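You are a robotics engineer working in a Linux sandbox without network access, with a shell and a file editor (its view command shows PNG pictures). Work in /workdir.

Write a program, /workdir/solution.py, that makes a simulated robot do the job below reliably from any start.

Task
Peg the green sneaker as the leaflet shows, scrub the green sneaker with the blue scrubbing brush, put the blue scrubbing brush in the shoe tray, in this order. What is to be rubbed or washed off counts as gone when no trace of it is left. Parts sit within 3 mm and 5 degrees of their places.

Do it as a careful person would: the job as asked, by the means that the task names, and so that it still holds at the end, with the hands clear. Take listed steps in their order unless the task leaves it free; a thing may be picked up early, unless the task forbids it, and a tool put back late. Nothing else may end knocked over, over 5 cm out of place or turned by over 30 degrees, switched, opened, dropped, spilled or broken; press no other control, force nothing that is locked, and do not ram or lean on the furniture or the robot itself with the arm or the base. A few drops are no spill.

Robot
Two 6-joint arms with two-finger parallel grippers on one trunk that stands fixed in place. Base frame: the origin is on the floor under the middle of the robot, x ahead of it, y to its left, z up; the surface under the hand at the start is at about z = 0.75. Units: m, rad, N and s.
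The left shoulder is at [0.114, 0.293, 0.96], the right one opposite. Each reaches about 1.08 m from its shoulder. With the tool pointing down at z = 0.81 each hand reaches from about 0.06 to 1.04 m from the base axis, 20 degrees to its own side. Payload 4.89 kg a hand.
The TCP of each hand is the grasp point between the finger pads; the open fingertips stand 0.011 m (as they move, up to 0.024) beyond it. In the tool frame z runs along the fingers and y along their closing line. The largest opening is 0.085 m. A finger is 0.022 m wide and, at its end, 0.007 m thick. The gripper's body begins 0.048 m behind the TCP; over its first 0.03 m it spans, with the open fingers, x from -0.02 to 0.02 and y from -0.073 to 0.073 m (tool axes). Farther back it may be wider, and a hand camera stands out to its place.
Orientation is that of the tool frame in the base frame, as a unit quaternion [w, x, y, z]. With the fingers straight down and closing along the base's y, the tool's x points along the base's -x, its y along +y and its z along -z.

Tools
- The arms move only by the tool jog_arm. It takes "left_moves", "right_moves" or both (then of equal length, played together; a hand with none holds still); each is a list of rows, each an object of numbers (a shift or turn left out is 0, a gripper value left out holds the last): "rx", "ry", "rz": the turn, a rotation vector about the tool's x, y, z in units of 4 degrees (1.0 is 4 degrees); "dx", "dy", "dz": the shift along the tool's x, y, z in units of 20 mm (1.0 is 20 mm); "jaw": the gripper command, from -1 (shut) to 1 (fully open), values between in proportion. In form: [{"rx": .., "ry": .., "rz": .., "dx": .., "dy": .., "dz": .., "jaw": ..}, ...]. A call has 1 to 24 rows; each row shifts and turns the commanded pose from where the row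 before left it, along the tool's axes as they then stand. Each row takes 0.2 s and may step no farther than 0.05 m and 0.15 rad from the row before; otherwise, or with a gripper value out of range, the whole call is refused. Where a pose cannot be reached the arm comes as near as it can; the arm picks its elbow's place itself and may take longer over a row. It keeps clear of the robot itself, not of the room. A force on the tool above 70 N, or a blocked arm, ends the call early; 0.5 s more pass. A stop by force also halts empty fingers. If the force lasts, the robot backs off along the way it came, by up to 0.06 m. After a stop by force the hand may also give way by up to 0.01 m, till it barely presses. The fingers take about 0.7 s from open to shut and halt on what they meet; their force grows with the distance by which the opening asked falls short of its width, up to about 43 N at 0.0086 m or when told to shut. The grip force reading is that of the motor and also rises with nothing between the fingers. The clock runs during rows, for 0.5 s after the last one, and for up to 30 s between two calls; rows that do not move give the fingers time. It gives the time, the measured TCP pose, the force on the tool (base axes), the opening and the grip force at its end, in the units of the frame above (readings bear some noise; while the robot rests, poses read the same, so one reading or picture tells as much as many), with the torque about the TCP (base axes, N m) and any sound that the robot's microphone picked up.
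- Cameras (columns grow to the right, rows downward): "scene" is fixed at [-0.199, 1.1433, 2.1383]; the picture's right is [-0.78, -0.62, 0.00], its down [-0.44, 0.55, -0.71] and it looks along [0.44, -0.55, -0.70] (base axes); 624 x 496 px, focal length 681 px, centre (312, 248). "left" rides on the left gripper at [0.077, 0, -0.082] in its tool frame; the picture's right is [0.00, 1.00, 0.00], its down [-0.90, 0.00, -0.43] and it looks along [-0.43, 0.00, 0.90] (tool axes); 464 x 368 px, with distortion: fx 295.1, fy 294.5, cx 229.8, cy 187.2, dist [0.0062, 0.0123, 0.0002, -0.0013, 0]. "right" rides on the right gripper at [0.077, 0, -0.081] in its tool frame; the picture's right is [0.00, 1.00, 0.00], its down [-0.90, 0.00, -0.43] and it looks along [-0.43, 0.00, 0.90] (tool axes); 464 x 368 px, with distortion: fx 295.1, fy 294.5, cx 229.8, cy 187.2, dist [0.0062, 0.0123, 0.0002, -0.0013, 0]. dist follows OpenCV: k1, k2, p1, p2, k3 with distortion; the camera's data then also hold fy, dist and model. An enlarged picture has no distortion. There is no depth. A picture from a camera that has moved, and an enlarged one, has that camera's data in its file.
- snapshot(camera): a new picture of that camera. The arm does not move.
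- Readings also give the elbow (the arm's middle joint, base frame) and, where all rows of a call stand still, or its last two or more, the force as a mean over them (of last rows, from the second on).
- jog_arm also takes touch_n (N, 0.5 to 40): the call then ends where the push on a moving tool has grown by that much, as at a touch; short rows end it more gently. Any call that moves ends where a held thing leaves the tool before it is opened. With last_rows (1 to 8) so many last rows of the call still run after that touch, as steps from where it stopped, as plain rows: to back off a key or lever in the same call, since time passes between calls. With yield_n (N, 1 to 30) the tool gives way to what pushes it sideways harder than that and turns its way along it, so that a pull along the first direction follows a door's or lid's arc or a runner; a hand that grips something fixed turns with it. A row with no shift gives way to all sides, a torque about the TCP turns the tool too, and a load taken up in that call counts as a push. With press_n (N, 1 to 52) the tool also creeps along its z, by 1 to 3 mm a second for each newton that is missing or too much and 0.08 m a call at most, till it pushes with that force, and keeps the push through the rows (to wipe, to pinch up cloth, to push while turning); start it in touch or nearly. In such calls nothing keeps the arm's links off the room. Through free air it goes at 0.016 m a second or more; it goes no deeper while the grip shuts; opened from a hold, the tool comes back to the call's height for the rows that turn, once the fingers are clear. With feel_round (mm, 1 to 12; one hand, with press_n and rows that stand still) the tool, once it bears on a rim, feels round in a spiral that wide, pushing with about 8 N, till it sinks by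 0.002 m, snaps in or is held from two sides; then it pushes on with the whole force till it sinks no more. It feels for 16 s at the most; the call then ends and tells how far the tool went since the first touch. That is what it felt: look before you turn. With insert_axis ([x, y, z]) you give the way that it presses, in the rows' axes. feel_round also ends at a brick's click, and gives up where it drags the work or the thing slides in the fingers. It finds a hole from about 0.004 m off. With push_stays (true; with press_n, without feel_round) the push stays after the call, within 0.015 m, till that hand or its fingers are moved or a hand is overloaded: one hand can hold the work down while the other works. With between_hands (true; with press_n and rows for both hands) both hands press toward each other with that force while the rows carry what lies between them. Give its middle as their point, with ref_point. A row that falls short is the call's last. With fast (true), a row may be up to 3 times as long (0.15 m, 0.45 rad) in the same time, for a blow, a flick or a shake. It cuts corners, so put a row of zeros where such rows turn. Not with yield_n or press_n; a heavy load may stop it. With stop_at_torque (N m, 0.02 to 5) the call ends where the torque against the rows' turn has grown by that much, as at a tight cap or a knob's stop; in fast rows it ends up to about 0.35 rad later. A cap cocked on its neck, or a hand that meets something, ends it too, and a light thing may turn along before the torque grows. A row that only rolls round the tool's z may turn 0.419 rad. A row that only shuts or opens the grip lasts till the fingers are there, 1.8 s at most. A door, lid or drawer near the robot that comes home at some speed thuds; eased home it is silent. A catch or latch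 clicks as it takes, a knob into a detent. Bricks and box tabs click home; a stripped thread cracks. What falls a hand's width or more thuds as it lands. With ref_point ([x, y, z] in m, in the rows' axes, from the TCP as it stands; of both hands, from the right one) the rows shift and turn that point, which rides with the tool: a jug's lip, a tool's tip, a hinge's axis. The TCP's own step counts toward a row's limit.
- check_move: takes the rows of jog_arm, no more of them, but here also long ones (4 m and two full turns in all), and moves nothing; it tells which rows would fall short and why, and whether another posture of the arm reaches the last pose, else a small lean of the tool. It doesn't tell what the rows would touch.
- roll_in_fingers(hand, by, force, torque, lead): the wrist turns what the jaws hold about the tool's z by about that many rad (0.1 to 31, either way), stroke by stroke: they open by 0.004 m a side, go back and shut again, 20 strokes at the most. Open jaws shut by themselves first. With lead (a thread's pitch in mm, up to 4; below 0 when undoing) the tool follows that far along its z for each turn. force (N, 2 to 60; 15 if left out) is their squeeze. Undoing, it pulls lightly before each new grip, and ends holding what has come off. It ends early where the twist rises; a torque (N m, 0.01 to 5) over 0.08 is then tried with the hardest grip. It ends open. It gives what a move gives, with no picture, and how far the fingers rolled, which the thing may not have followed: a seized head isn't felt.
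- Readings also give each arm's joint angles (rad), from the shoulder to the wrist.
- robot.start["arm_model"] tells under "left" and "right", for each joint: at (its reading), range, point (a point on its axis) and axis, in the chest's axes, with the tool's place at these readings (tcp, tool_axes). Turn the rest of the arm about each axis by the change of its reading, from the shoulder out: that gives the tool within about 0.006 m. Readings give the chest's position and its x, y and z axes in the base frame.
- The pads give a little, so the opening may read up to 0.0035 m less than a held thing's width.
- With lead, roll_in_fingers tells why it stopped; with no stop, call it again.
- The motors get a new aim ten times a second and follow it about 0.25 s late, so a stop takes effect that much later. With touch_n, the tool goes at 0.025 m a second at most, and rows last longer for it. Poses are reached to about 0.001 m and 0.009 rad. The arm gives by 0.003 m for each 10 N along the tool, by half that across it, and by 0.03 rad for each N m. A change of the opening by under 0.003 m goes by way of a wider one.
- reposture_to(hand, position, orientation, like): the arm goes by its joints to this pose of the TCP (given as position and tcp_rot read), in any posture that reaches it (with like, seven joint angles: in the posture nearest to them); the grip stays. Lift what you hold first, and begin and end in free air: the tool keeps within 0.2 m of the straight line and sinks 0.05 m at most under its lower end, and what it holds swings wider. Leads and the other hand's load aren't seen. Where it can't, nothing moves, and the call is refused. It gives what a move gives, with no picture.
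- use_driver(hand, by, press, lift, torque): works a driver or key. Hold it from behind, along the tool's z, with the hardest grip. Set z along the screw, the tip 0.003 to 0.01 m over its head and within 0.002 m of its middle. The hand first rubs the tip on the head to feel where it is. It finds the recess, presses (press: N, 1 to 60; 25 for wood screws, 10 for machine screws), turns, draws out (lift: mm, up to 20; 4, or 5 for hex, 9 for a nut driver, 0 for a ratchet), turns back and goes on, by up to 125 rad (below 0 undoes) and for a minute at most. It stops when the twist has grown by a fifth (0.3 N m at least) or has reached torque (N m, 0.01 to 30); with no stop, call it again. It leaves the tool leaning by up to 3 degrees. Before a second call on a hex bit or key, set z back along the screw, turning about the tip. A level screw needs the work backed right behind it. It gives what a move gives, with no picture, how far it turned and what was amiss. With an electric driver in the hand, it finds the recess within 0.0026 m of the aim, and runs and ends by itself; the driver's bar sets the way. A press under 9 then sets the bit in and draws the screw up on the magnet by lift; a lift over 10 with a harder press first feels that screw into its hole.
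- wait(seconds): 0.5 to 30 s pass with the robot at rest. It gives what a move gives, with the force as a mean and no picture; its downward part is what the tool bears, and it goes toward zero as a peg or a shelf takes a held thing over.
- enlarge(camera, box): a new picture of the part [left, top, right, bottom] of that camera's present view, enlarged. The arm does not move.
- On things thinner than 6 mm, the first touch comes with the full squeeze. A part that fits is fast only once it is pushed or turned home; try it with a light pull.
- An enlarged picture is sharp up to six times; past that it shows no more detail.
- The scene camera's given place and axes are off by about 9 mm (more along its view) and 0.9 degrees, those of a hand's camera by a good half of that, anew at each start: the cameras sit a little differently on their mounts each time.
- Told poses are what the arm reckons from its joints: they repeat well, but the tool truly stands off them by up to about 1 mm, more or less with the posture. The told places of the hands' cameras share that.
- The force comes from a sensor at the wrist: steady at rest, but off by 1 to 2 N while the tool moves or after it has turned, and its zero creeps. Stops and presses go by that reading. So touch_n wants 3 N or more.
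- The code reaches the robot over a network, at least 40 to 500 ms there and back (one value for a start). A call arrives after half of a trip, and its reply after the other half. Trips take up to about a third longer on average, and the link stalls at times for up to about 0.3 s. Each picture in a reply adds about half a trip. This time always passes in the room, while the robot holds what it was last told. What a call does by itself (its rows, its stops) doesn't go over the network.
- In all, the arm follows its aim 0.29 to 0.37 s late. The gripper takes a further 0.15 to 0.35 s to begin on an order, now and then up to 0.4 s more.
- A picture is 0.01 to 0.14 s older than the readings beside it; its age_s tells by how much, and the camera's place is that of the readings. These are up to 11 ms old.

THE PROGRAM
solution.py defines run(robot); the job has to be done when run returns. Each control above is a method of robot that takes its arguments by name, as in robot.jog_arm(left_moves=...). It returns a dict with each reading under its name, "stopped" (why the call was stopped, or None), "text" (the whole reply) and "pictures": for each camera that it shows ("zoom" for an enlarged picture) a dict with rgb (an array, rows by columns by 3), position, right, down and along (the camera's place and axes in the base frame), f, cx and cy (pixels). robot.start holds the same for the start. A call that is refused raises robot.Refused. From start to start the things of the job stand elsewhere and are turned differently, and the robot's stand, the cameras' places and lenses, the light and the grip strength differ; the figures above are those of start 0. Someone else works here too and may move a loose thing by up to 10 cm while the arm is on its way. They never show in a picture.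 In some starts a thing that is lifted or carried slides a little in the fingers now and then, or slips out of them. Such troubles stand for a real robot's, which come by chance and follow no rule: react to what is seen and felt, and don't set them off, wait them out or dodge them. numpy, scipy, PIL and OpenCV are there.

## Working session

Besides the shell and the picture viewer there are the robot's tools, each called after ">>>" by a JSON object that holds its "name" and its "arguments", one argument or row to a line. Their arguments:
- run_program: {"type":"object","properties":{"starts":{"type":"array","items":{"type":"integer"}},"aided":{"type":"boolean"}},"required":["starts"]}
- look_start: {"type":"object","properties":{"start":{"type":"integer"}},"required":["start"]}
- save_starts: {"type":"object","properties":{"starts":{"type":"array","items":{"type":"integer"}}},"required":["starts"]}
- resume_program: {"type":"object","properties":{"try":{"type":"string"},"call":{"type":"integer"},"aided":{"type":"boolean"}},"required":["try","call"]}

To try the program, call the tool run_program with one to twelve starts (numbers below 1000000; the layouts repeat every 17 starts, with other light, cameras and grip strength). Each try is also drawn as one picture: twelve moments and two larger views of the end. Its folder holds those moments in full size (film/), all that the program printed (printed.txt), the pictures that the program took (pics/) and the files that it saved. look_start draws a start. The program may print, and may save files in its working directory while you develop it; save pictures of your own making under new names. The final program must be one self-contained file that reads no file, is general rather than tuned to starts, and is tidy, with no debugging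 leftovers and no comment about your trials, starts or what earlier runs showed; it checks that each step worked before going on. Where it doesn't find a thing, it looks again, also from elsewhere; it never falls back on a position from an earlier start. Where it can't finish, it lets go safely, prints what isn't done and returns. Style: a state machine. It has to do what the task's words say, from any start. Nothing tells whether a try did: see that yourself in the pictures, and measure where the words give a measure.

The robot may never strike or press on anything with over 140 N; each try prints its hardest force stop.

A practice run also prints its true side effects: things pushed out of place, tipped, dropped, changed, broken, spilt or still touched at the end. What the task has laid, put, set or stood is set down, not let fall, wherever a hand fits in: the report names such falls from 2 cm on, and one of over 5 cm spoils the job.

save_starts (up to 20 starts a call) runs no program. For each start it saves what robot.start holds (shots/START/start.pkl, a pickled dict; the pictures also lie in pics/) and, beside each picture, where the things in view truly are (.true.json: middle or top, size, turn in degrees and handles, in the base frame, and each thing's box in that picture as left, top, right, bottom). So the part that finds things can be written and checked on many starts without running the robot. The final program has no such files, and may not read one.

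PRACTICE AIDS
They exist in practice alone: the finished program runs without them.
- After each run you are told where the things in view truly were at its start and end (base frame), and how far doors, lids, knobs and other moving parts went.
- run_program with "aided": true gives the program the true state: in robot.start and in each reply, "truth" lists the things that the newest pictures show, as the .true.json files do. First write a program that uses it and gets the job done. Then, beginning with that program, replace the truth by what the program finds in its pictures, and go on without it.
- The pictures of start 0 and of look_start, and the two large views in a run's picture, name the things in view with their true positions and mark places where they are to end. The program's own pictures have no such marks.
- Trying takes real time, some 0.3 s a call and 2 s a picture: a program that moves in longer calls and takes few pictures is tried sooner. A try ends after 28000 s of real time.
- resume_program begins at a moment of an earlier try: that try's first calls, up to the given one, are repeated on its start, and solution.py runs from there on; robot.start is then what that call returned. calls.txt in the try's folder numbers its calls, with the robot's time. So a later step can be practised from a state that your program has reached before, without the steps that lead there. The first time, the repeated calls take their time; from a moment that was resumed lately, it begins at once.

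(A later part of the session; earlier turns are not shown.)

```bash
cd /workdir/dev && sed -n 1,420p src/e_job.py
```

```text
# ---------------------------------------------------------------- the job

# Where on the table to look first.
TRAY_AREA, CRADLE_AREA = shift(650, 420, 800), shift(610, 70, 760)
RACK_AREA, BRUSH_AREA = shift(820, 170, 770), shift(570, -420, 760)
SHOULDER = shift(114, 293, 960)
RIGHT_PARK = shift(480, -400, 1080) @ down()
LEFT_PARK = shift(520, 380, 1080) @ down()

# Viewpoints: place, distance, heading, lean, roll.
LEFT_TOUR = [(TRAY_AREA, 460, 0, -5), (TRAY_AREA, 300, 70, 10), (TRAY_AREA, 290, 0, 22),
             (TRAY_AREA, 300, -70, 10), (RACK_AREA, 300, -80, 0, 12), (RACK_AREA, 300, 0, 15),
             (shift(700, 200, 760), 500, 0, -5)]
RIGHT_TOUR = [(BRUSH_AREA, 480, 0, 0), (BRUSH_AREA, 330, 60, 10), (BRUSH_AREA, 310, 0, 22),
              (BRUSH_AREA, 350, -60, 10), (BRUSH_AREA, 400, 0, -10)]
# Further looks for a thing that isn't seen: shift in x and y, distance as a multiple, heading, lean.
SWEEP = [(0, 0, 1, 0, -5), (-60, 0, 1.2, -30, 0), (0, -130, 1, 0, 0), (0, 130, 1, 0, 0),
         (100, 0, 1, 0, 8), (-130, 0, 1, 0, -10)]

# The leaflet's places in the cradle's frame.
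BAR_PLACES = [shift(x, 0, 4) @ turn(z=90) for x in (51, -100)]
SNEAKER_PLACE = shift(0.8, -2.6, 22)
PEG_PLACES = {name: shift(x, y, SOCKET_TOP) for name, (x, y) in SOCKETS.items()}
SPARE_PLACE = shift(-45, 10, 4) @ turn(z=90)   # where a bar can lie between the pins
# The way round the sneaker to each socket: a point to pass, the side from which to come, and the
# turn that keeps the wrist and the camera on that side.
PEG_ROUTES = {"heel": ((-180, 130), (-9, 0), 0), "lace": ((55, 135), (5, 8), 220), "toe": ((180, 130), (9, 0), 180)}

# The tool's pose in the frame of the thing that it holds.
BAR_GRIP = shift(z=25) @ down()
SNEAKER_GRIP = shift(80, -46, 64) @ turn(x=3) @ down(-4)
HANDLE_GRIP = shift(10, 0, 25) @ down(180)
HEAD_GRIP = shift(BRUSH_HEAD, 0, 42) @ down(180)
HANDOVER = shift(530, -330, 1040) @ turn(x=110) @ down()

# Stations of the brush on the sneaker: x, y, height, lean toward the toe and toward the laces, and
# how far the head's middle lies heelward of the station. Strokes toward the toe would swing the
# sneaker on the bars, so the forefoot is only pulled over, toward the heel.
PULLS = [[(119, -40, 93, 28, 8, -14), (119, -40, 93, 28, 8, 8), (105, -40, 99, 19, 8, 8), (85, -42, 104, 8, 6, 8),
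          (60, -42, 108, 0, 5, 8), (35, -42, 106, -7, 5, 8), (5, -42, 101, -13, 2, 8)],
         [(119, -35, 91, 28, 16, -14), (119, -35, 91, 28, 16, 8), (95, -31, 98, 12, 20, 8), (60, -28, 101, 2, 20, 8),
          (25, -22, 100, -5, 17, 8), (0, -12, 95, -5, 14, 8)]]
# Lanes rubbed to and fro, each with its stroke along the handle and across it.
RUBS = [([(5, -42, 101, -13, 0, 0), (-55, -42, 89, -7, 0, 0), (-100, -42, 83, -10, 0, 0)], (0, 10)),
        ([(-5, -10, 94, -5, 14, 0), (-30, -8, 91, -5, 8, 0), (-70, -12, 88, -7, 3, 0)], (0, 10)),
        ([(-100, -42, 83, -10, 0, 0), (-115, -42, 79, -17, 0, -3), (-128, -42, 74, -28, 0, -8),
          (-132, -42, 71, -33, 0, -8)], (15, 0)),
        ([(-85, 30, 86, -8, 0, 0), (-105, 30, 80, -19, 0, 0), (-120, 30, 74, -32, 0, -2),
          (-127, 29, 68, -40, 0, -4)], (15, 0))]
SCRUB_FORCE = 3.0

# Where to go on after a setback that leaves the hands empty.
EMPTY_HANDED = {"take_bar": "check_bars", "set_bar": "check_bars", "retrieve_bar": "check_bars",
                "take_sneaker": "check_sneaker", "lay_sneaker": "check_sneaker",
                "take_peg": "check_pegs", "set_peg": "check_pegs", "stand_peg": "retrieve_peg",
                "hand_over": "take_brush", "scrub": "take_brush", "inspect": "take_brush"}


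def peg_grip(height, lean):
    """The grip whose fingertips lie on a peg's axis, at a height over its shoulder."""
    return shift(z=height) @ down(0, lean) @ shift(z=-24)


def facing(tool):
    """Of a grip and its half turn, the one that keeps the wrist near the middle of its range."""
    return tool if -135 < heading_of(tool) < 45 else tool @ turn(z=180)


class Job:
    """The state machine. Each state does one step, checks it and names the next state."""

    def __init__(self, robot):
        self.left, self.right = Hand(robot, "left"), Hand(robot, "right")
        self.cradle, self.sneaker, self.tray = CRADLE_AREA, TRAY_AREA, TRAY_AREA
        self.brush, self.bar = BRUSH_AREA, RACK_AREA
        self.rack = RACK_AREA                # where the last peg was taken from
        self.filled, self.place = [], None   # the places done and the one in work
        self.taken = 0                       # how many of the places should be done by now
        self.allowance = np.zeros(2)         # for the sneaker's shift as it is set down
        self.visits, self.setbacks = Counter(), Counter()
        self.grip = None                     # the tool's pose in the frame of what it holds

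    # -------- finding and seating

    def find(self, hand, shape, near, distance, span=150, wanted=lambda pose: True, count=5, hidden=()):
        """Look, from one viewpoint after another, for things of a shape. Returns them and the view."""
        for x, y, farther, heading, lean in SWEEP:
            target = shift(x, y) @ near
            view = hand.look_at(target, distance * farther, heading, lean, hidden=hidden)
            found = [pose for pose in detect(view, shape, target, span, count) if wanted(pose)]
            if found:
                return found, view
        raise Setback("what was looked for wasn't seen")

    def find_fallen(self, hand, shapes, near, distance):
        """Look from two sides for a thing that may lie askew. Returns its shape, its pose and the views."""
        for x, y, farther, heading, lean in SWEEP:
            target = shift(x, y) @ at_height(near, TABLE + 20)
            view = hand.look_at(target, distance * farther, heading, lean)
            roughs = [rough for rough in detect_askew(view, shapes, target, 150) if self.is_loose(rough[1])]
            if roughs:
                views = [view, hand.look_at(roughs[0][1], distance, heading - 75, 15)]
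                fits = [(shape, *fit(views, shape, pose, ASKEW, 12)) for shape, pose in roughs[:8]]
                fits = [(share - apart(pose, near) / 400, shape, pose) for shape, pose, share in fits
                        if share >= shape.need and self.is_loose(pose) and pose[2, 3] > TABLE - 6
                        and abs(pose[2, 0]) < 0.75]
                if fits:
                    return *max(fits, key=lambda entry: entry[0])[1:], views
        raise Setback("what has fallen wasn't seen")

    def roomiest(self, state, grips, opening):
        """Of some grips in the order of their merit, one with room in the cradle; at each try another."""
        pins = np.concatenate([apply(place, box((-55, 55), (0,), (12,))) for place in BAR_PLACES])
        lines = [line for line, _ in CRADLE.lines[:4]] + [FENCE[[3, 7]], *pins[:, None]]
        lines += [ring(x, y, SOCKET_TOP, 11) for x, y in SOCKETS.values()]
        if close_to(self.sneaker, self.cradle, 20, 20):
            lines += [apply(SNEAKER_PLACE, line) for line in [SNEAKER_OUTLINE, *(line for line, _ in SNEAKER_LINES)]]
        points = apply(self.cradle, np.concatenate([resample(line, 5) for line in lines]))
        ranked = sorted(grips, key=lambda grip: -min(room(grip, opening, points), 5))
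        return ranked[self.setbacks[state] % 3]

    def find_cradle(self):
        (self.cradle, *_), view = self.find(self.left, CRADLE, self.cradle, 350)
        return view

    def is_loose(self, pose):
        return all(apart(pose, self.cradle @ place) > 12 for place in self.filled)

    def hover_over(self, hand, shape, pose, grip_for, height, opening):
        """Bring the open hand over a thing and see it there once more. Returns its pose."""
        hand.open(opening)
        hand.travel(shift(z=height) @ grip_for(pose))
        seen, share = fit([hand.look()], shape, pose)
        if share < shape.need or not close_to(seen, pose, 8, 10):
            raise Setback("the thing is no longer where it was seen")
        return seen

    def in_hand(self, shape, slack, trials, in_view=0.3):
        """See how the thing lies in the left hand's fingers, in which it may have slid."""
        view, best, most = self.left.look(), None, 0.0
        for pitch in (0, -10, 10, -20, 20):
            for slide, sink in itertools.product(*trials):
                start = view.tool @ turn(y=pitch) @ inv(self.grip) @ shift(slide, 0, -sink)
                pose, share = fit([view], shape, start, slack, 5.0, in_view)
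                if share > most + 0.03:
                    best, most = pose, share
            if most > 0.75:
                break
        if most < 0.45:
            raise Setback("what the hand holds isn't seen in it")
        self.grip = inv(best) @ view.tool
        return best

    def seat(self, goal, depth):
        """Lower a part, which goes on by a depth, and push it home."""
        hand = self.left
        above = shift(z=depth + 9) @ goal
        downward = {"insert_axis": (-goal[2, :3]).tolist()}
        hand.move(above, step=10)
        hand.touch(shift(z=-8) @ goal, 5)
        if depth / 2 < hand.pose[2, 3] - goal[2, 3] < depth + 6:
            hand.press([{}] * 4, 12, feel_round=4, **downward)
        if hand.pose[2, 3] - goal[2, 3] > depth / 2:
            hand.move(above, step=10)
            raise Setback("the part doesn't go home")
        hand.press([{}] * 6, 12, **downward)

    # -------- states

    def survey(self):
        self.right.travel(RIGHT_PARK)
        self.left.calibrate(LEFT_TOUR)
        self.find_cradle()
        self.left.correct_height(self.cradle[2, 3] - TABLE)
        return "check_bars"

    def check_bars(self):
        view = self.find_cradle()
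        self.filled, self.place = [], None
        for place in BAR_PLACES[::-1]:
            pose, share = fit([view], BAR, self.cradle @ place)
            if share >= BAR.need and close_to(pose, self.cradle @ place, 2.5, 2):
                self.filled.append(place)
            else:
                self.place = place
        if self.place is None:
            self.taken = 0
            return "check_sneaker"
        return "retrieve_bar" if len(self.filled) < self.taken else "take_bar"

    def take_bar(self):
        """Grip a bar by its middle; one that lies too near the pegs for that is first drawn out."""
        hand = self.left
        bars, view = self.find(hand, BAR, self.bar, 320, wanted=self.is_loose)
        bar = min(bars, key=lambda pose: pose[0, 3])
        pegs = [(inv(bar) @ peg)[:2, 3] for peg in detect(view, PEG, bar, 130, 6)]
        beside = sorted((peg for peg in pegs if abs(peg[0]) < 100 and abs(peg[1]) < 72), key=norm)
        offset = np.eye(4)
        if beside:
            along, away = beside[0][0], -np.sign(beside[0][1])
            offset = shift(along - np.copysign(32.5, along), 2.5 * away, 11)
        bar = self.hover_over(hand, BAR, bar, lambda pose: facing(pose @ offset @ BAR_GRIP), 75, 40)
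        bar = level(bar, BAR.base)
        hand.take(facing(bar @ offset @ BAR_GRIP), 40, 26, 33, short=2.5)
        self.grip, self.taken, self.bar = inv(bar) @ hand.aim, len(self.filled) + 1, RACK_AREA
        if beside:
            hand.move(bar @ shift(0, 40 * away, 4) @ self.grip, step=8)
            hand.touch(shift(z=-5) @ hand.aim)
            hand.release(44)
            return "take_bar"
        self.grip = BAR_GRIP
        hand.move(shift(z=20) @ hand.aim, step=10)
        return "set_bar"

    def set_bar(self):
        hand, place = self.left, self.cradle @ self.place
        hand.travel(place @ shift(4, 0, 43) @ self.grip, 822, step=30)
        self.in_hand(BAR, (10, 1, 4, 1, 6, 1), ((0, -8, 8), (0, 6)))
        self.seat(place @ self.grip, 12)
        hand.release(44)
        return "check_bars"

    def retrieve_bar(self):
        """Lay a fallen bar on the cradle's floor, and tip it over if it lies on its edge."""
        hand, spare = self.left, self.cradle @ SPARE_PLACE
        shape, bar, _ = self.find_fallen(hand, (BAR, BAR_ON_EDGE), hand.let_go_at, 330)
        bar = facing(unrolled(bar, 9 if shape is BAR else 15) @ down()) @ inv(down())
        grip = self.roomiest("retrieve_bar", [bar @ shift(x) @ BAR_GRIP for x in (0, -22, 22, -44, 44)], 46)
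        hand.open(46)
        hand.travel(shift(z=60) @ grip)
        hand.take(grip, 35, 15, 37, short=8)
        self.grip = inv(bar) @ hand.aim
        hand.travel(shift(z=25) @ spare @ self.grip, 860, step=22)
        hand.touch(shift(z=-10) @ spare @ self.grip)
        on_edge = hand.gap < 24
        hand.release(44, 22)
        if on_edge:
            hand.move(at_height(hand.aim, TABLE + 50), step=10)
            hand.touch(hand.aim @ shift(y=-34), 10)
            hand.move(shift(z=30) @ hand.aim, step=15)
        self.bar, self.taken = spare, len(self.filled)
        return "take_bar"

    def sneaker_shape(self):
        on_bars = apart(self.sneaker, self.cradle) < 60
        return SNEAKER._replace(base=TABLE + 22) if on_bars else SNEAKER

    def check_sneaker(self):
        """See whether the sneaker lies on the bars as the leaflet shows."""
        (self.sneaker, *_), view = self.find(self.left, self.sneaker_shape(), at_height(self.sneaker, 830), 320, 180)
        if apart(self.sneaker, self.cradle) < 60:
            self.cradle = next(iter(detect(view, CRADLE, self.cradle, 120)), self.cradle)
        place = self.cradle @ SNEAKER_PLACE
        if close_to(self.sneaker, place, min(1.2 + 0.35 * self.visits["lay_sneaker"], 2.5), 1.3):
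            return "check_pegs"
        if apart(self.sneaker, place) < 6:
            self.allowance -= 0.7 * (inv(place) @ self.sneaker)[:2, 3]
        return "take_sneaker"

    def take_sneaker(self):
        hand, shape = self.left, self.sneaker_shape()
        sneaker = self.hover_over(hand, shape, self.sneaker, lambda pose: pose @ SNEAKER_GRIP, 110, OPEN)
        if apart(sneaker, self.sneaker) > 4:
            self.sneaker = sneaker
        hand.take(level(self.sneaker, shape.base) @ SNEAKER_GRIP, 60, 62, 80, short=6)
        self.grip = SNEAKER_GRIP
        hand.move(shift(z=20) @ hand.aim, step=8)
        return "lay_sneaker"

    def lay_sneaker(self):
        """Lower the sneaker clear of the fence, then bring it to its place and set it down."""
        hand, place = self.left, self.cradle @ SNEAKER_PLACE @ shift(*self.allowance + 0.5)
        if apart(self.sneaker, place) > 10:
            turned = spot(self.sneaker) @ turn(z=yaw_of(place)) @ self.grip
            hand.travel(at_height(turned, 893), 893, step=22)
            hand.move(at_height(place @ shift(y=14) @ self.grip, 893), step=22)
        self.sneaker = place
        self.in_hand(SNEAKER, (1.5, 3, 6, 4, 8, 4), ((0,), (0, 8, 16)), 0.07)
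        if hand.aim[2, 3] > (place @ self.grip)[2, 3] + 35:
            hand.move(place @ shift(0, 5, 48) @ self.grip, step=10)
            hand.touch(place @ shift(0, 4, 22) @ self.grip, 5)
        hand.move(place @ shift(z=10) @ self.grip, step=8)
        if hand.touch(shift(z=-8) @ place @ self.grip, 7) > 16:
            raise Setback("the sneaker met something over the bars")
        hand.release(OPEN, 60)
        return "check_sneaker"

    def check_pegs(self):
        view = self.left.look_at(self.cradle @ shift(z=60), 330, -10, 15)
        self.filled, self.place = [], None
        for name, place in reversed(PEG_PLACES.items()):
            pose, share = fit([view], PEG, self.cradle @ place, (5, 5, 5, 2, 2, 0.01), in_view=0.2)
            if share >= 0.35 and norm((pose - self.cradle @ place)[:3, 3]) < 4:
                self.filled.append(place)
            else:
                self.place = name
        if self.place is None:
            return "take_brush"
        return "retrieve_peg" if len(self.filled) < self.taken else "take_peg"

    def take_peg(self):
        hand = self.left
        pegs, _ = self.find(hand, PEG, RACK_AREA @ shift(50), 330, 180, wanted=self.is_loose, count=6)
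        peg = max(pegs, key=lambda pose: apart(pose, SHOULDER))
        heading = turn(z=np.degrees(np.arctan2(*(peg - SHOULDER)[1::-1, 3])))
        for lean in (0, 10, 20, 28):
            self.grip = peg_grip(46 if self.place == "lace" else 34, lean)
            if hand.reaches(*(shift(15, 0, z) @ spot(peg) @ heading @ self.grip for z in (55, 0))):
                break

        def grip_for(pose):
            return shift(*pose[:2, 3], PEG.base) @ heading @ self.grip

        hand.take(grip_for(self.hover_over(hand, PEG, peg, grip_for, 68, 36)), 42, 18, 25)
        self.rack, self.taken = hand.aim @ inv(self.grip), len(self.filled) + 1
        hand.move(shift(z=26) @ hand.aim, step=8)
        hand.move(shift(-50, 0, 22) @ hand.aim, step=25)
        return "set_peg"

    def set_peg(self):
        """Carry the peg low, round the sneaker, to its socket."""
        hand, (by, aside, side) = self.left, PEG_ROUTES[self.place]
        place = self.cradle @ PEG_PLACES[self.place] @ turn(z=side)
        beside = self.cradle @ shift(*aside, 48) @ inv(self.cradle) @ place
        if apart(hand.aim, place) > 40:
            hand.travel(self.cradle @ shift(*by, SOCKET_TOP + 48) @ turn(z=side) @ self.grip, 0, step=30)
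        hand.move(beside @ self.grip, step=20)
        self.check_peg()
        hand.move(beside @ self.grip, step=10)
        self.seat(place @ self.grip, 18.5)
        if apart(self.check_peg(), place) > 5:
            hand.move(shift(z=40) @ hand.aim, step=8)
            self.find_cradle()
            raise Setback("the peg is beside its socket")
        hand.release(30, 75)
        return "check_pegs"

    def retrieve_peg(self):
        """Lay a fallen peg in the tray, with its pin away from the robot."""
        hand = self.left
        _, peg, views = self.find_fallen(hand, (LYING_PEG,), hand.let_go_at, 300)
        peg = unrolled(peg, 11)
        peg = max(peg, peg @ turn(z=180), key=lambda pose: pin_contrast(views, pose))
        spare = shift(*self.tray[:2, 3], TABLE + 4)
        if close_to(peg, spare, 50, 12):
            self.peg = level(peg, TABLE + 4)
            return "stand_peg"
        grips = [facing(peg @ shift(x, 0, 26.5) @ down()) for x in (0, -14, 14, -26, 26)]
        grips += [grip @ turn(z=180) for grip in grips if abs(heading_of(grip @ turn(z=180))) < 145]
        grip = self.roomiest("retrieve_peg", grips, 36)
        hand.open(36)
        hand.travel(shift(z=70) @ grip)
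        hand.take(grip, 35, 18, 25, short=6)
        self.grip = inv(peg) @ hand.aim
        hand.travel(shift(z=20) @ spare @ self.grip, 935, step=25)
        hand.touch(shift(z=-10) @ spare @ self.grip, 3)
        hand.release(30)
        return "retrieve_peg"

    def stand_peg(self):
        """Grip the lying peg aslant; half a turn of the wrist stands it up, to go back into the rack."""
        hand, self.grip = self.left, peg_grip(32, 45)

        def grip_for(pose):
            return level(pose, TABLE + 4) @ PEG_LYING_DOWN @ turn(z=180) @ self.grip

        hand.take(grip_for(self.hover_over(hand, LYING_PEG, self.peg, grip_for, 60, 40)), 25, 18, 25)
        hand.move(shift(z=90) @ hand.aim, step=15)
        hand.move(hand.aim @ turn(z=90), hand.aim @ turn(z=180), step=30)
        hand.travel(shift(-45, 0, 48) @ self.rack @ self.grip, 890, step=25)
        self.check_peg()
        self.seat(self.rack @ self.grip, 18.5)
        hand.open(34)
        hand.move(hand.aim @ shift(z=-50), step=15)
        self.taken = len(self.filled)
        return "take_peg"

    def check_peg(self):
        return self.in_hand(PEG, (1.5, 0.7, 12, 0.7, 1.5, 0.01), ((0,), (0, 8, 16)))

    def take_brush(self):
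        """The right hand takes the brush by its handle."""
        hand = self.right
        self.left.travel(shift(560, 200, 1080) @ down())
        if not hand.calibrated:
            hand.calibrate(RIGHT_TOUR)
        (brush, *_), _ = self.find(hand, BRUSH_UP, self.brush, 360, 200)
        brush = self.hover_over(hand, BRUSH_UP, brush, lambda pose: level(pose, TABLE) @ HANDLE_GRIP, 110, 45)
        self.brush = level(brush, TABLE)
        hand.take(self.brush @ HANDLE_GRIP, 35, 14, 27)
        hand.move(shift(z=40) @ hand.aim, step=15)
        return "hand_over"

    def hand_over(self):
        """The right hand turns the brush over and the left takes it by the head."""
        left, right = self.left, self.right
        right.travel(spot(HANDOVER) @ down(), 1000, step=30)
        right.move(HANDOVER, step=35)
        brush = right.aim @ inv(HANDLE_GRIP) @ FLIP
        left.open(70)
        left.move(shift(600, 0, 1100) @ down(), brush @ HEAD_GRIP @ shift(z=-100))
        view = left.look()
        starts = [brush @ shift(10, 0, 24) @ turn(y=pitch) @ shift(slide - 10, 0, -24)
                  for slide in (0, -12, 12) for pitch in (0, -12, 12)]
        brush, share = max((fit([view], BRUSH_DOWN, start, (10, 3, 2, 3, 6, 2)) for start in starts),
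                           key=lambda entry: entry[1])
        if share < 0.5:
            raise Setback("the brush isn't seen in the right hand")
        left.move(brush @ HEAD_GRIP @ shift(z=-30), step=20)
        if left.touch(brush @ HEAD_GRIP, 4) > 5:
            raise Setback("the fingers met something before the brush")
        left.grip(42, 52)
        right.open(50)
        right.move(right.aim @ shift(z=-70), step=25)
        self.grip = HEAD_GRIP
        left.move(shift(600, -50, 1030) @ down(), step=30)
        right.move(RIGHT_PARK)
        return "scrub"

    def station(self, station, stroke=(0, 0), lift=0.0):
```

```bash
cd /workdir/dev && sed -n 420,520p src/e_job.py; echo ------; cat hook.py; echo -----; cat lib.py; echo ----; cat ed.py; echo ----; cat reach.py; cat st lg py tr.py
```

```text
    def station(self, station, stroke=(0, 0), lift=0.0):
        """The tool's pose that puts the bristles on a station of the sneaker."""
        x, y, z, toeward, laceward, off = station
        head = level(self.sneaker, TABLE + 22) @ shift(x, y, z) @ turn(y=toeward) @ turn(x=-laceward) @ turn(z=-90)
        return head @ shift(stroke[0] - BRUSH_HEAD, -stroke[1] - off, lift) @ self.grip

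    def check_brush(self):
        self.in_hand(BRUSH_DOWN, (8, 1, 3, 2, 6, 3), ((0, -8, 8, -16, 16), (0, 6)))

    def scrub(self):
        hand = self.left
        for lane in PULLS * 4:
            hand.travel(self.station(lane[0], lift=25), 935, step=35)
            self.check_brush()
            hand.move(self.station(lane[0], lift=4), step=15)
            hand.press([{}] * 2 + rows_along([self.station(stop) for stop in resample(lane, 13)], 45, 8), SCRUB_FORCE)
        for lane, stroke in RUBS:
            hand.travel(self.station(lane[0], lift=25), 935, step=35)
            self.check_brush()
            hand.move(self.station(lane[0], lift=9), step=15)
            hand.touch(self.station(lane[0], lift=-10), 3, 3)
            stops = [lane[0]] * 4 + list(resample(lane, 3)) + [lane[-1]] * 4
            poses = [self.station(stop, np.multiply(stroke, way)) for stop, way in zip(stops, itertools.cycle((0, 1, 0, -1)))]
            hand.press(rows_along(poses, 45, 8), SCRUB_FORCE)
            hand.move(hand.aim @ shift(z=-25), step=20)
        return "inspect"

    def inspect(self):
        hand = self.left
        for x, side in ((-85, 1), (75, -1)):
            for roll in (-18, 15):
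                target = self.sneaker @ shift(x, -10, 85)
                hand.travel(shift(0, 0, 0) @ hand.viewpoint(target, 240, 0, -8, roll) @ shift(0, -75 * side, 0))
                view = hand.look()
                u, v = view.project(target[:3, 3])
                hand.robot.enlarge(camera="left", box=[int(k) for k in (max(u - 115, 0), max(v - 92, 0), min(u + 115, 464), min(v + 92, 368))])
        return "stow"

    def stow(self):
        """Lay the brush in the middle of the tray."""
        hand = self.left
        hidden = [apply(inv(self.grip), box((-120, 30), (-27, 27), (22, 28)))]
        (self.tray, *_), _ = self.find(hand, TRAY, at_height(self.tray, 760), 430, hidden=hidden)
        place = shift(*self.tray[:2, 3], TABLE + 4) @ turn(z=wrap(yaw_of(self.tray), 180, 180))
        hand.travel(shift(z=50) @ place @ self.grip, step=30)
        self.check_brush()
        hand.move(shift(z=20) @ place @ self.grip, step=15)
        hand.touch(shift(z=-10) @ place @ self.grip, 3, 3)
        hand.release(66)
        (self.brush, *_), _ = self.find(hand, BRUSH_DOWN, place, 350)
        hand.travel(LEFT_PARK)
        return "done"

    # -------- running

    def back_off(self):
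        """After a setback, see what the hands still hold and lift them clear."""
        for hand in (self.right, self.left):
            with contextlib.suppress(Setback):
                hand.jog([{}])
            if not hand.holding and hand.pose[2, 3] < CLEAR:
                with contextlib.suppress(Setback):
                    hand.move(shift(z=40) @ hand.aim, step=15)

    def run(self):
        state, setbacks, visits = "survey", self.setbacks, self.visits
        while state != "done":
            try:
                visits[state] += 1
                if visits[state] > 8:
                    print("Not done:", state)
                    return
                state = getattr(self, state)()
            except Setback as reason:
                print(f"{state}: {reason}")
                setbacks[state] += 1
                if setbacks[state] > 2:
                    print("Not done:", state)
                    return
                self.back_off()
                if not (self.left.holding or self.right.holding):
                    state = EMPTY_HANDED.get(state, state)


def run(robot):
    Job(robot).run()


------


# ======== development hook ========
import pickle, time, sys, traceback
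_LOG=open('log.txt','w',buffering=1); _S=dict(n=0,t=0,pic=0,truth=[]); _NAMES=('rest bar','holding peg','green sneaker','blue scrubbing brush','scrubbing cradle','shoe tray')
np.set_printoptions(precision=1,suppress=True,linewidth=200)
def _log(*a): print('%4d %6.1f'%(_S['n'],_S['t']),*a,file=_LOG)
def _pp(P): return '(%.1f %.1f %.1f | yaw %.1f tilt %.1f)'%(*P[:3,3],yaw_of(P),tilt_of(P))
def _sn(shape):
    for k,v in globals().items():
        if isinstance(v,Shape) and v.lines is shape.lines and v.bodies is shape.bodies: return k
    return '?'
class _Robot:
    def __init__(s,r): s._r=r; s.start=r.start; s.Refused=r.Refused
    def __getattr__(s,name):
        f=getattr(s._r,name)
        def call(**kw):
            key=next((k for k in kw if k.endswith('_moves')),None)
            if name=='jog_arm' and _S.get('drop') is not None and len(kw)==1 and getattr(_S['job'],key[:-6]).holding and 'dx' in kw[key][0]:
                if _S['drop']<len(kw[key]):
                    H=getattr(_S['job'],key[:-6]); k=_S['drop']; _S['drop']=None; rows=[dict(x) for x in kw[key][:k+4]]; rows[k]['jaw']=min(1,2*(H.gap+16)/85-1)
                    _log('FORCED DROP'); call(**{key:rows}); return call(**{key:[{'jaw':-1.0}]})
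                _S['drop']-=len(kw[key])
            r=f(**kw); _S['n']+=1; _S['t']=r.get('t',_S['t'])
            if name in('jog_arm','wait'):
                h='left' if 'left_moves' in kw else 'right'; rows=kw.get(h+'_moves',[]); o={k:(np.round(v,2).tolist() if isinstance(v,list) else v) for k,v in kw.items() if 'moves' not in k}
                known={'stopped','text','t','pictures','truth','chest position','chest axes'}
                extra={k:v for k,v in r.items() if k not in known and not k.startswith(('left','right'))}
                _log('   jog',h[0],len(rows),o or '',rows[0].get('jaw','') if rows else '',np.array(r[h+'_position'])*1000,'F',r[h+'_contact_force'],'M',r[h+'_moment'],'gap',r[h+'_finger_gap'],r[h+'_grip_force'],(r['stopped'] or '')[11:].replace('hand): the force on the tool changed by as much as was asked','touch')[:70].split('; the comm')[0],{k:str(v)[:60] for k,v in extra.items() if 'row' not in str(v)} or '')
            elif name=='check_move': _log('   check',r['text'][:60])
            else:
                t=r.get('truth',[]); t=t.get('things',t) if isinstance(t,dict) else t; _S['truth']=[x for x in t if x['name'] in _NAMES and 'centre' in x]
                p=dict(list(r['pictures'].values())[0]); p['rgb']=cv2.imencode('.png',p['rgb'])[1]; _S['last']=p
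                if name=='enlarge': pickle.dump(dict(pic=p,truth=_S['truth'],corr=_S['corr'],mount=_S['mount'],gap=_S['gap']),open('z%04d.pkl'%_S['n'],'wb'))
                _log('  ',name,'; '.join('%s %s %s/%s'%(x['name'].split()[-1],[round(1000*c) for c in x['centre']],x.get('yaw'),x.get('tilt')) for x in _S['truth']))
            return r
        return call
_look=Hand.look
def _look2(s,*a,**k):
    v=_look(s,*a,**k); _S.update(corr=s.correction,mount=s.mount,gap=s.gap)
    pickle.dump(dict(pic=_S['last'],truth=_S['truth'],corr=s.correction,mount=s.mount,gap=s.gap,side=s.side),open('v%04d.pkl'%_S['n'],'wb')); return v
Hand.look=_look2
_fit=fit; _S['quiet']=0
def fit(views,shape,start,*a,**k):
    p,q=_fit(views,shape,start,*a,**k)
    _S.setdefault('fits',[]).append((_S['n'],_sn(shape),start,p,q))
    if not _S['quiet'] or q>=0.5 and _S['quiet']==1: _log('     fit',_sn(shape),_pp(p),'q %.2f'%q,'d',untwist(inv(start)@p))
    return p,q
_da=detect_askew
def detect_askew(*a,**k):
    _S['quiet']=2; t=time.process_time(); r=_da(*a,**k); _S['quiet']=0; _log('     askew',len(r),'%.1fs'%(time.process_time()-t)); return r
_detect=detect
def detect(*a,**k):
    _S['quiet']=1; r=_detect(*a,**k); _S['quiet']=0; _log('     detect',_sn(a[1]),len(r)); return r
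_ih=Job.in_hand
def _ih2(s,shape,*a,**k):
    _S['quiet']=2; n=len(_S.setdefault('fits',[])); g0=s.grip
    try: res=_ih(s,shape,*a,**k)
    finally: _S['quiet']=0; q=max([f[4] for f in _S['fits'][n:]]+[0])
    _log('     in_hand',_sn(shape),_pp(s.left.pose@inv(s.grip)),'q %.2f of %d'%(q,len(_S['fits'])-n),'slid',untwist(g0@inv(s.grip)))
    return res
Job.in_hand=_ih2
def _wrap(name):
    f=getattr(Job,name)
    def g(s):
        d={k:v for k,v in s.__dict__.items() if k not in('left','right','robot') and not callable(v)}
        for h in('left','right'): d[h]={k:v for k,v in getattr(s,h).__dict__.items() if k!='robot'}
        pickle.dump((name,d),open('state%04d.pkl'%_S['n'],'wb')); _log('STATE',name)
        pickle.dump(_S.get('fits',[]),open('fits.pkl','wb'))
        _S['job']=s; _S['drop']=None
        for st,vis,lo,hi in _DROPS:
            if st==name and s.visits[name]==vis: _S['drop']=int(_S['rng'].integers(lo,hi))
        try: return f(s)
        except Setback as e: _log('SETBACK',e); raise
    setattr(Job,name,g)
for _n in _STATES: _wrap(_n)
def run(robot):
    r=_Robot(robot); _S['rng']=np.random.default_rng(int(robot.start['pictures']['left']['rgb'].sum())+_SEED if robot.start.get('pictures') else _SEED)
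    if _RESUME:
        name,d=pickle.loads(bytes.fromhex(_RESUME)); _S['n']=_CALL
        job=Job.__new__(Job)
        for h in('left','right'):
            H=Hand.__new__(Hand); H.__dict__.update(d.pop(h)); H.robot=r; d[h]=H
        r0=type('R',(),{})(); job.__dict__.update(d); 
        job.visits[name]-=1
        for k,v in _DEFAULTS.items(): job.__dict__.setdefault(k,v)
        job.survey=lambda: _JUMP or name
    else: job=Job(r)
    for k in _STOP: setattr(job,k,lambda:'done')
    try: job.run()
    except Exception: _log(traceback.format_exc()); raise
    finally: pickle.dump(_S.get('fits',[]),open('fits.pkl','wb')); _log('END')
-----
import sys; sys.path.insert(0,"/workdir/dev")
import glob,pickle,os,sys,time
exec(''.join(open(f).read() for f in sorted(glob.glob('/workdir/dev/src/[a-d]_*.py'))))
from data import load,SUR,mont,things
np.set_printoptions(precision=2,suppress=True,linewidth=170)
MOUNT=frame(np.array([[0,1,0],[-0.9028,0,-0.43],[-0.43,0,0.9028]]).T,(76.8,0,-82))
def mk(p,corr=np.eye(4),gap=85,hidden=()): return View(p,corr,MOUNT,gap,hidden)
def draw(view,shape,pose,im=None,sc=2,col=(255,0,255)):
    if im is None:
        im=view.rgb.copy(); c,_=cv2.findContours(255-view.free,cv2.RETR_LIST,cv2.CHAIN_APPROX_NONE); cv2.drawContours(im,c,-1,(255,0,0),1)
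        im=cv2.resize(im,None,fx=sc,fy=sc,interpolation=cv2.INTER_CUBIC)
    if shape is not None:
      P,N,T=edge_samples(view,shape,pose)
      for u in view.project(apply(pose,P)): cv2.circle(im,tuple(((u+0.5)*sc-0.5).round().astype(int).tolist()),0 if sc<2 else 1,col,-1)
    return im
def tpose(t,z,dyaw=0): return shift(t['centre'][0]*1000,t['centre'][1]*1000,z)@turn(z=t['yaw']+dyaw)
def cals():
    if os.path.exists('/workdir/dev/cal2.pkl'): return pickle.load(open('/workdir/dev/cal2.pkl','rb'))
    C={}
    for d in SUR:
        S=load(d); C[d]=dict(l=calibrate([mk(S[k]) for k in 'o0 o1 s0 s1 s2 s3 s4 s5 s6 s7 c0 c1 c2 r0 r2'.split()])[0],r=calibrate([mk(S['b%d'%k]) for k in range(6)])[0])
    pickle.dump(C,open('/workdir/dev/cal2.pkl','wb')); return C
def vload(run,n,pre='v'):
    d=pickle.load(open('/workdir/runs/%s/%s%04d.pkl'%(run,pre,n),'rb')); p=dict(d['pic']); p['rgb']=cv2.imdecode(p['rgb'],1); v=View(p,d['corr'],d['mount'],d['gap']); v.truth=d['truth']; v.gap=d['gap']; return v
def vfits(run,n): return [f for f in pickle.load(open('/workdir/runs/%s/fits.pkl'%run,'rb')) if f[0]==n]
def vshow(run,n,sc=1,qmin=0.0):
    v=vload(run,n); im=draw(v,None,None,sc=sc); F=vfits(run,n)
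    for name in {f[1] for f in F}:
        best=max(f[4] for f in F if f[1]==name)
        for f in F:
            if f[1]==name and f[4]>=max(qmin,min(best,0.65)) and name!='?': draw(v,globals()[name],f[3],im,sc)
    cv2.putText(im,'%s %d'%(run[-7:],n),(3,12),0,0.45,(255,255,0)); return im
----
class F:
    def __init__(s,name): import glob; s.p=glob.glob('/workdir/dev/src/%s_*.py'%name)[0]; s.s=open(s.p).read()
    def rep(s,a,b):
        assert s.s.count(a)==1,(a,s.s.count(a)); s.s=s.s.replace(a,b); open(s.p,'w').write(s.s); return s
    def between(s,a,b,new):
        i=s.s.index(a); j=s.s.index(b,i); s.s=s.s[:i]+new+s.s[j:]; open(s.p,'w').write(s.s); return s
----
from lib import *
exec(open('src/e_job.py').read())
import json
from kin import Arm
ST=pickle.load(open('/workdir/shots/0/start.pkl','rb')); L=Arm(ST,'left'); R=Arm(ST,'right')
def layout(k):
    T=[]
    for f in glob.glob('/workdir/shots/%d/pics/*.true.json'%k):
        j=json.load(open(f)); T+=j if isinstance(j,list) else j.get('things',[])
    get=lambda n:list({tuple(t['centre']):t for t in T if t['name']==n and 'centre' in t}.values())
    return get
def path_ok(poses,arm=L,q=None):
    worst=0; marg=9
    for i,(a,b) in enumerate(zip(poses[:1]+poses,poses)):
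        w=untwist(inv(a)@b); n=int(max(norm(w[:3])/30,norm(w[3:])/12))+1
        for s in np.arange(1,n+1)/n:
            P=a@twist(w*s); q,e=arm.ik(P[:3,3]/1000,P[:3,:3],q); worst=max(worst,e); marg=min(marg,abs(q[3]))
    return round(1000*worst),round(marg,2),q
#!/bin/bash
# st RUN : states in one line
awk '/STATE/{printf "%s:%s ", $1,$4} /SETBACK|FORCED/{$2="";printf "[%s] ", $0} END{print "t="$2}' /workdir/runs/$1/log.txt
#!/bin/bash
# lg RUN [from-call] [to-call] : compact log
awk -v a=${2:-0} -v b=${3:-99999} '$1>=a && $1<=b' /workdir/runs/$1/log.txt | grep -v "snapshot\|enlarge\|detect\|   check" | awk '!(/ fit / && /q 0\.[0-4]/ && 0)' | sed 's/  */ /g; s/, /,/g' | cut -c1-${W:-190}
#!/bin/bash
# py : run python code from stdin with lib loaded
cd /workdir/dev; (echo "from lib import *"; cat) > /workdir/dev/_t$$.py; python _t$$.py; rm -f _t$$.py
import sys,glob,pickle,numpy as np
run=sys.argv[1]; a=int(sys.argv[2]); b=int(sys.argv[3]); last={}
for f in sorted(glob.glob('/workdir/runs/%s/v*.pkl'%run)):
    n=int(f[-8:-4])
    if a<=n<=b:
        T=pickle.load(open(f,'rb'))['truth']; print(n,'; '.join('%s %s %s/%s'%(x['name'].split()[-1],' '.join(str(round(1000*c)) for c in x['centre']),round(x.get('yaw')),x.get('tilt')) for x in T if x['name'].split()[-1] in sys.argv[4:]))
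```

```bash
cd /workdir && ls runs | tail -20; ls runs/024_start45 | grep -v "pkl" ; cat runs/024_start45/printed.txt | tail -30; dev/st 024_start43; dev/st 024_start28; dev/st 024_start45; dev/st 024_start36
```

```text
020_start38
020_start43
020_start45
020_start53
021_start38
021_start43
021_start45
021_start53
022_start38
022_start43
022_start45
022_start53
023_start28
023_start36
023_start43
023_start45
024_start28
024_start36
024_start43
024_start45
calls.txt
film
film.png
log.txt
pics
printed.txt
solution.py
set_bar: the left hand lost what it held
0:survey 19:check_bars 21:take_bar 30:set_bar 38:check_bars 40:take_bar 52:take_bar 61:set_bar 69:check_bars 71:check_sneaker 75:take_sneaker 82:lay_sneaker 91:check_sneaker 93:take_sneaker 100:lay_sneaker 105:check_sneaker 107:check_pegs 109:take_peg 121:set_peg 132:check_pegs 134:take_peg 146:set_peg 157:check_pegs 159:take_peg 171:set_peg 182:check_pegs 184:take_brush 204:hand_over 216:scrub 276:inspect 288:stow [300  SETBACK what was looked for wasn't seen] 302:stow [314  SETBACK what was looked for wasn't seen] 316:stow [328  SETBACK what was looked for wasn't seen] t=615.9
0:survey 19:check_bars 21:take_bar 30:set_bar 38:check_bars 40:take_bar 52:take_bar 61:set_bar 69:check_bars 71:check_sneaker 73:take_sneaker 80:lay_sneaker 91:check_sneaker 93:check_pegs 95:take_peg 107:set_peg 118:check_pegs 120:take_peg 132:set_peg 143:check_pegs 145:take_peg 157:set_peg 168:check_pegs 170:take_brush 190:hand_over 202:scrub 263:inspect 275:stow [287  SETBACK what was looked for wasn't seen] 289:stow [301  SETBACK what was looked for wasn't seen] 303:stow [315  SETBACK what was looked for wasn't seen] t=529.2
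0:survey 17:check_bars 19:take_bar 28:set_bar [29  SETBACK the left hand lost what it held] 32:check_bars 34:retrieve_bar 47:take_bar 56:set_bar 64:check_bars 66:take_bar 78:take_bar 87:set_bar 95:check_bars 97:check_sneaker 99:take_sneaker 106:lay_sneaker 117:check_sneaker 119:check_pegs 121:take_peg 133:set_peg 144:check_pegs 146:take_peg 158:set_peg 169:check_pegs 171:take_peg 183:set_peg 194:check_pegs 196:take_brush 216:hand_over 228:scrub 288:inspect 300:stow t=585.7
0:survey 17:check_bars 19:take_bar 28:set_bar 36:check_bars 38:take_bar 50:take_bar 59:set_bar 67:check_bars 69:check_sneaker 71:take_sneaker 78:lay_sneaker 87:check_sneaker 89:take_sneaker 96:lay_sneaker 101:check_sneaker 103:check_pegs 105:take_peg 119:set_peg 130:check_pegs 132:take_peg 145:set_peg [147  SETBACK the left hand can't get where it has to] 149:set_peg [151  SETBACK the left hand can't get where it has to] 153:set_peg [155  SETBACK the left hand can't get where it has to] t=230.6
```

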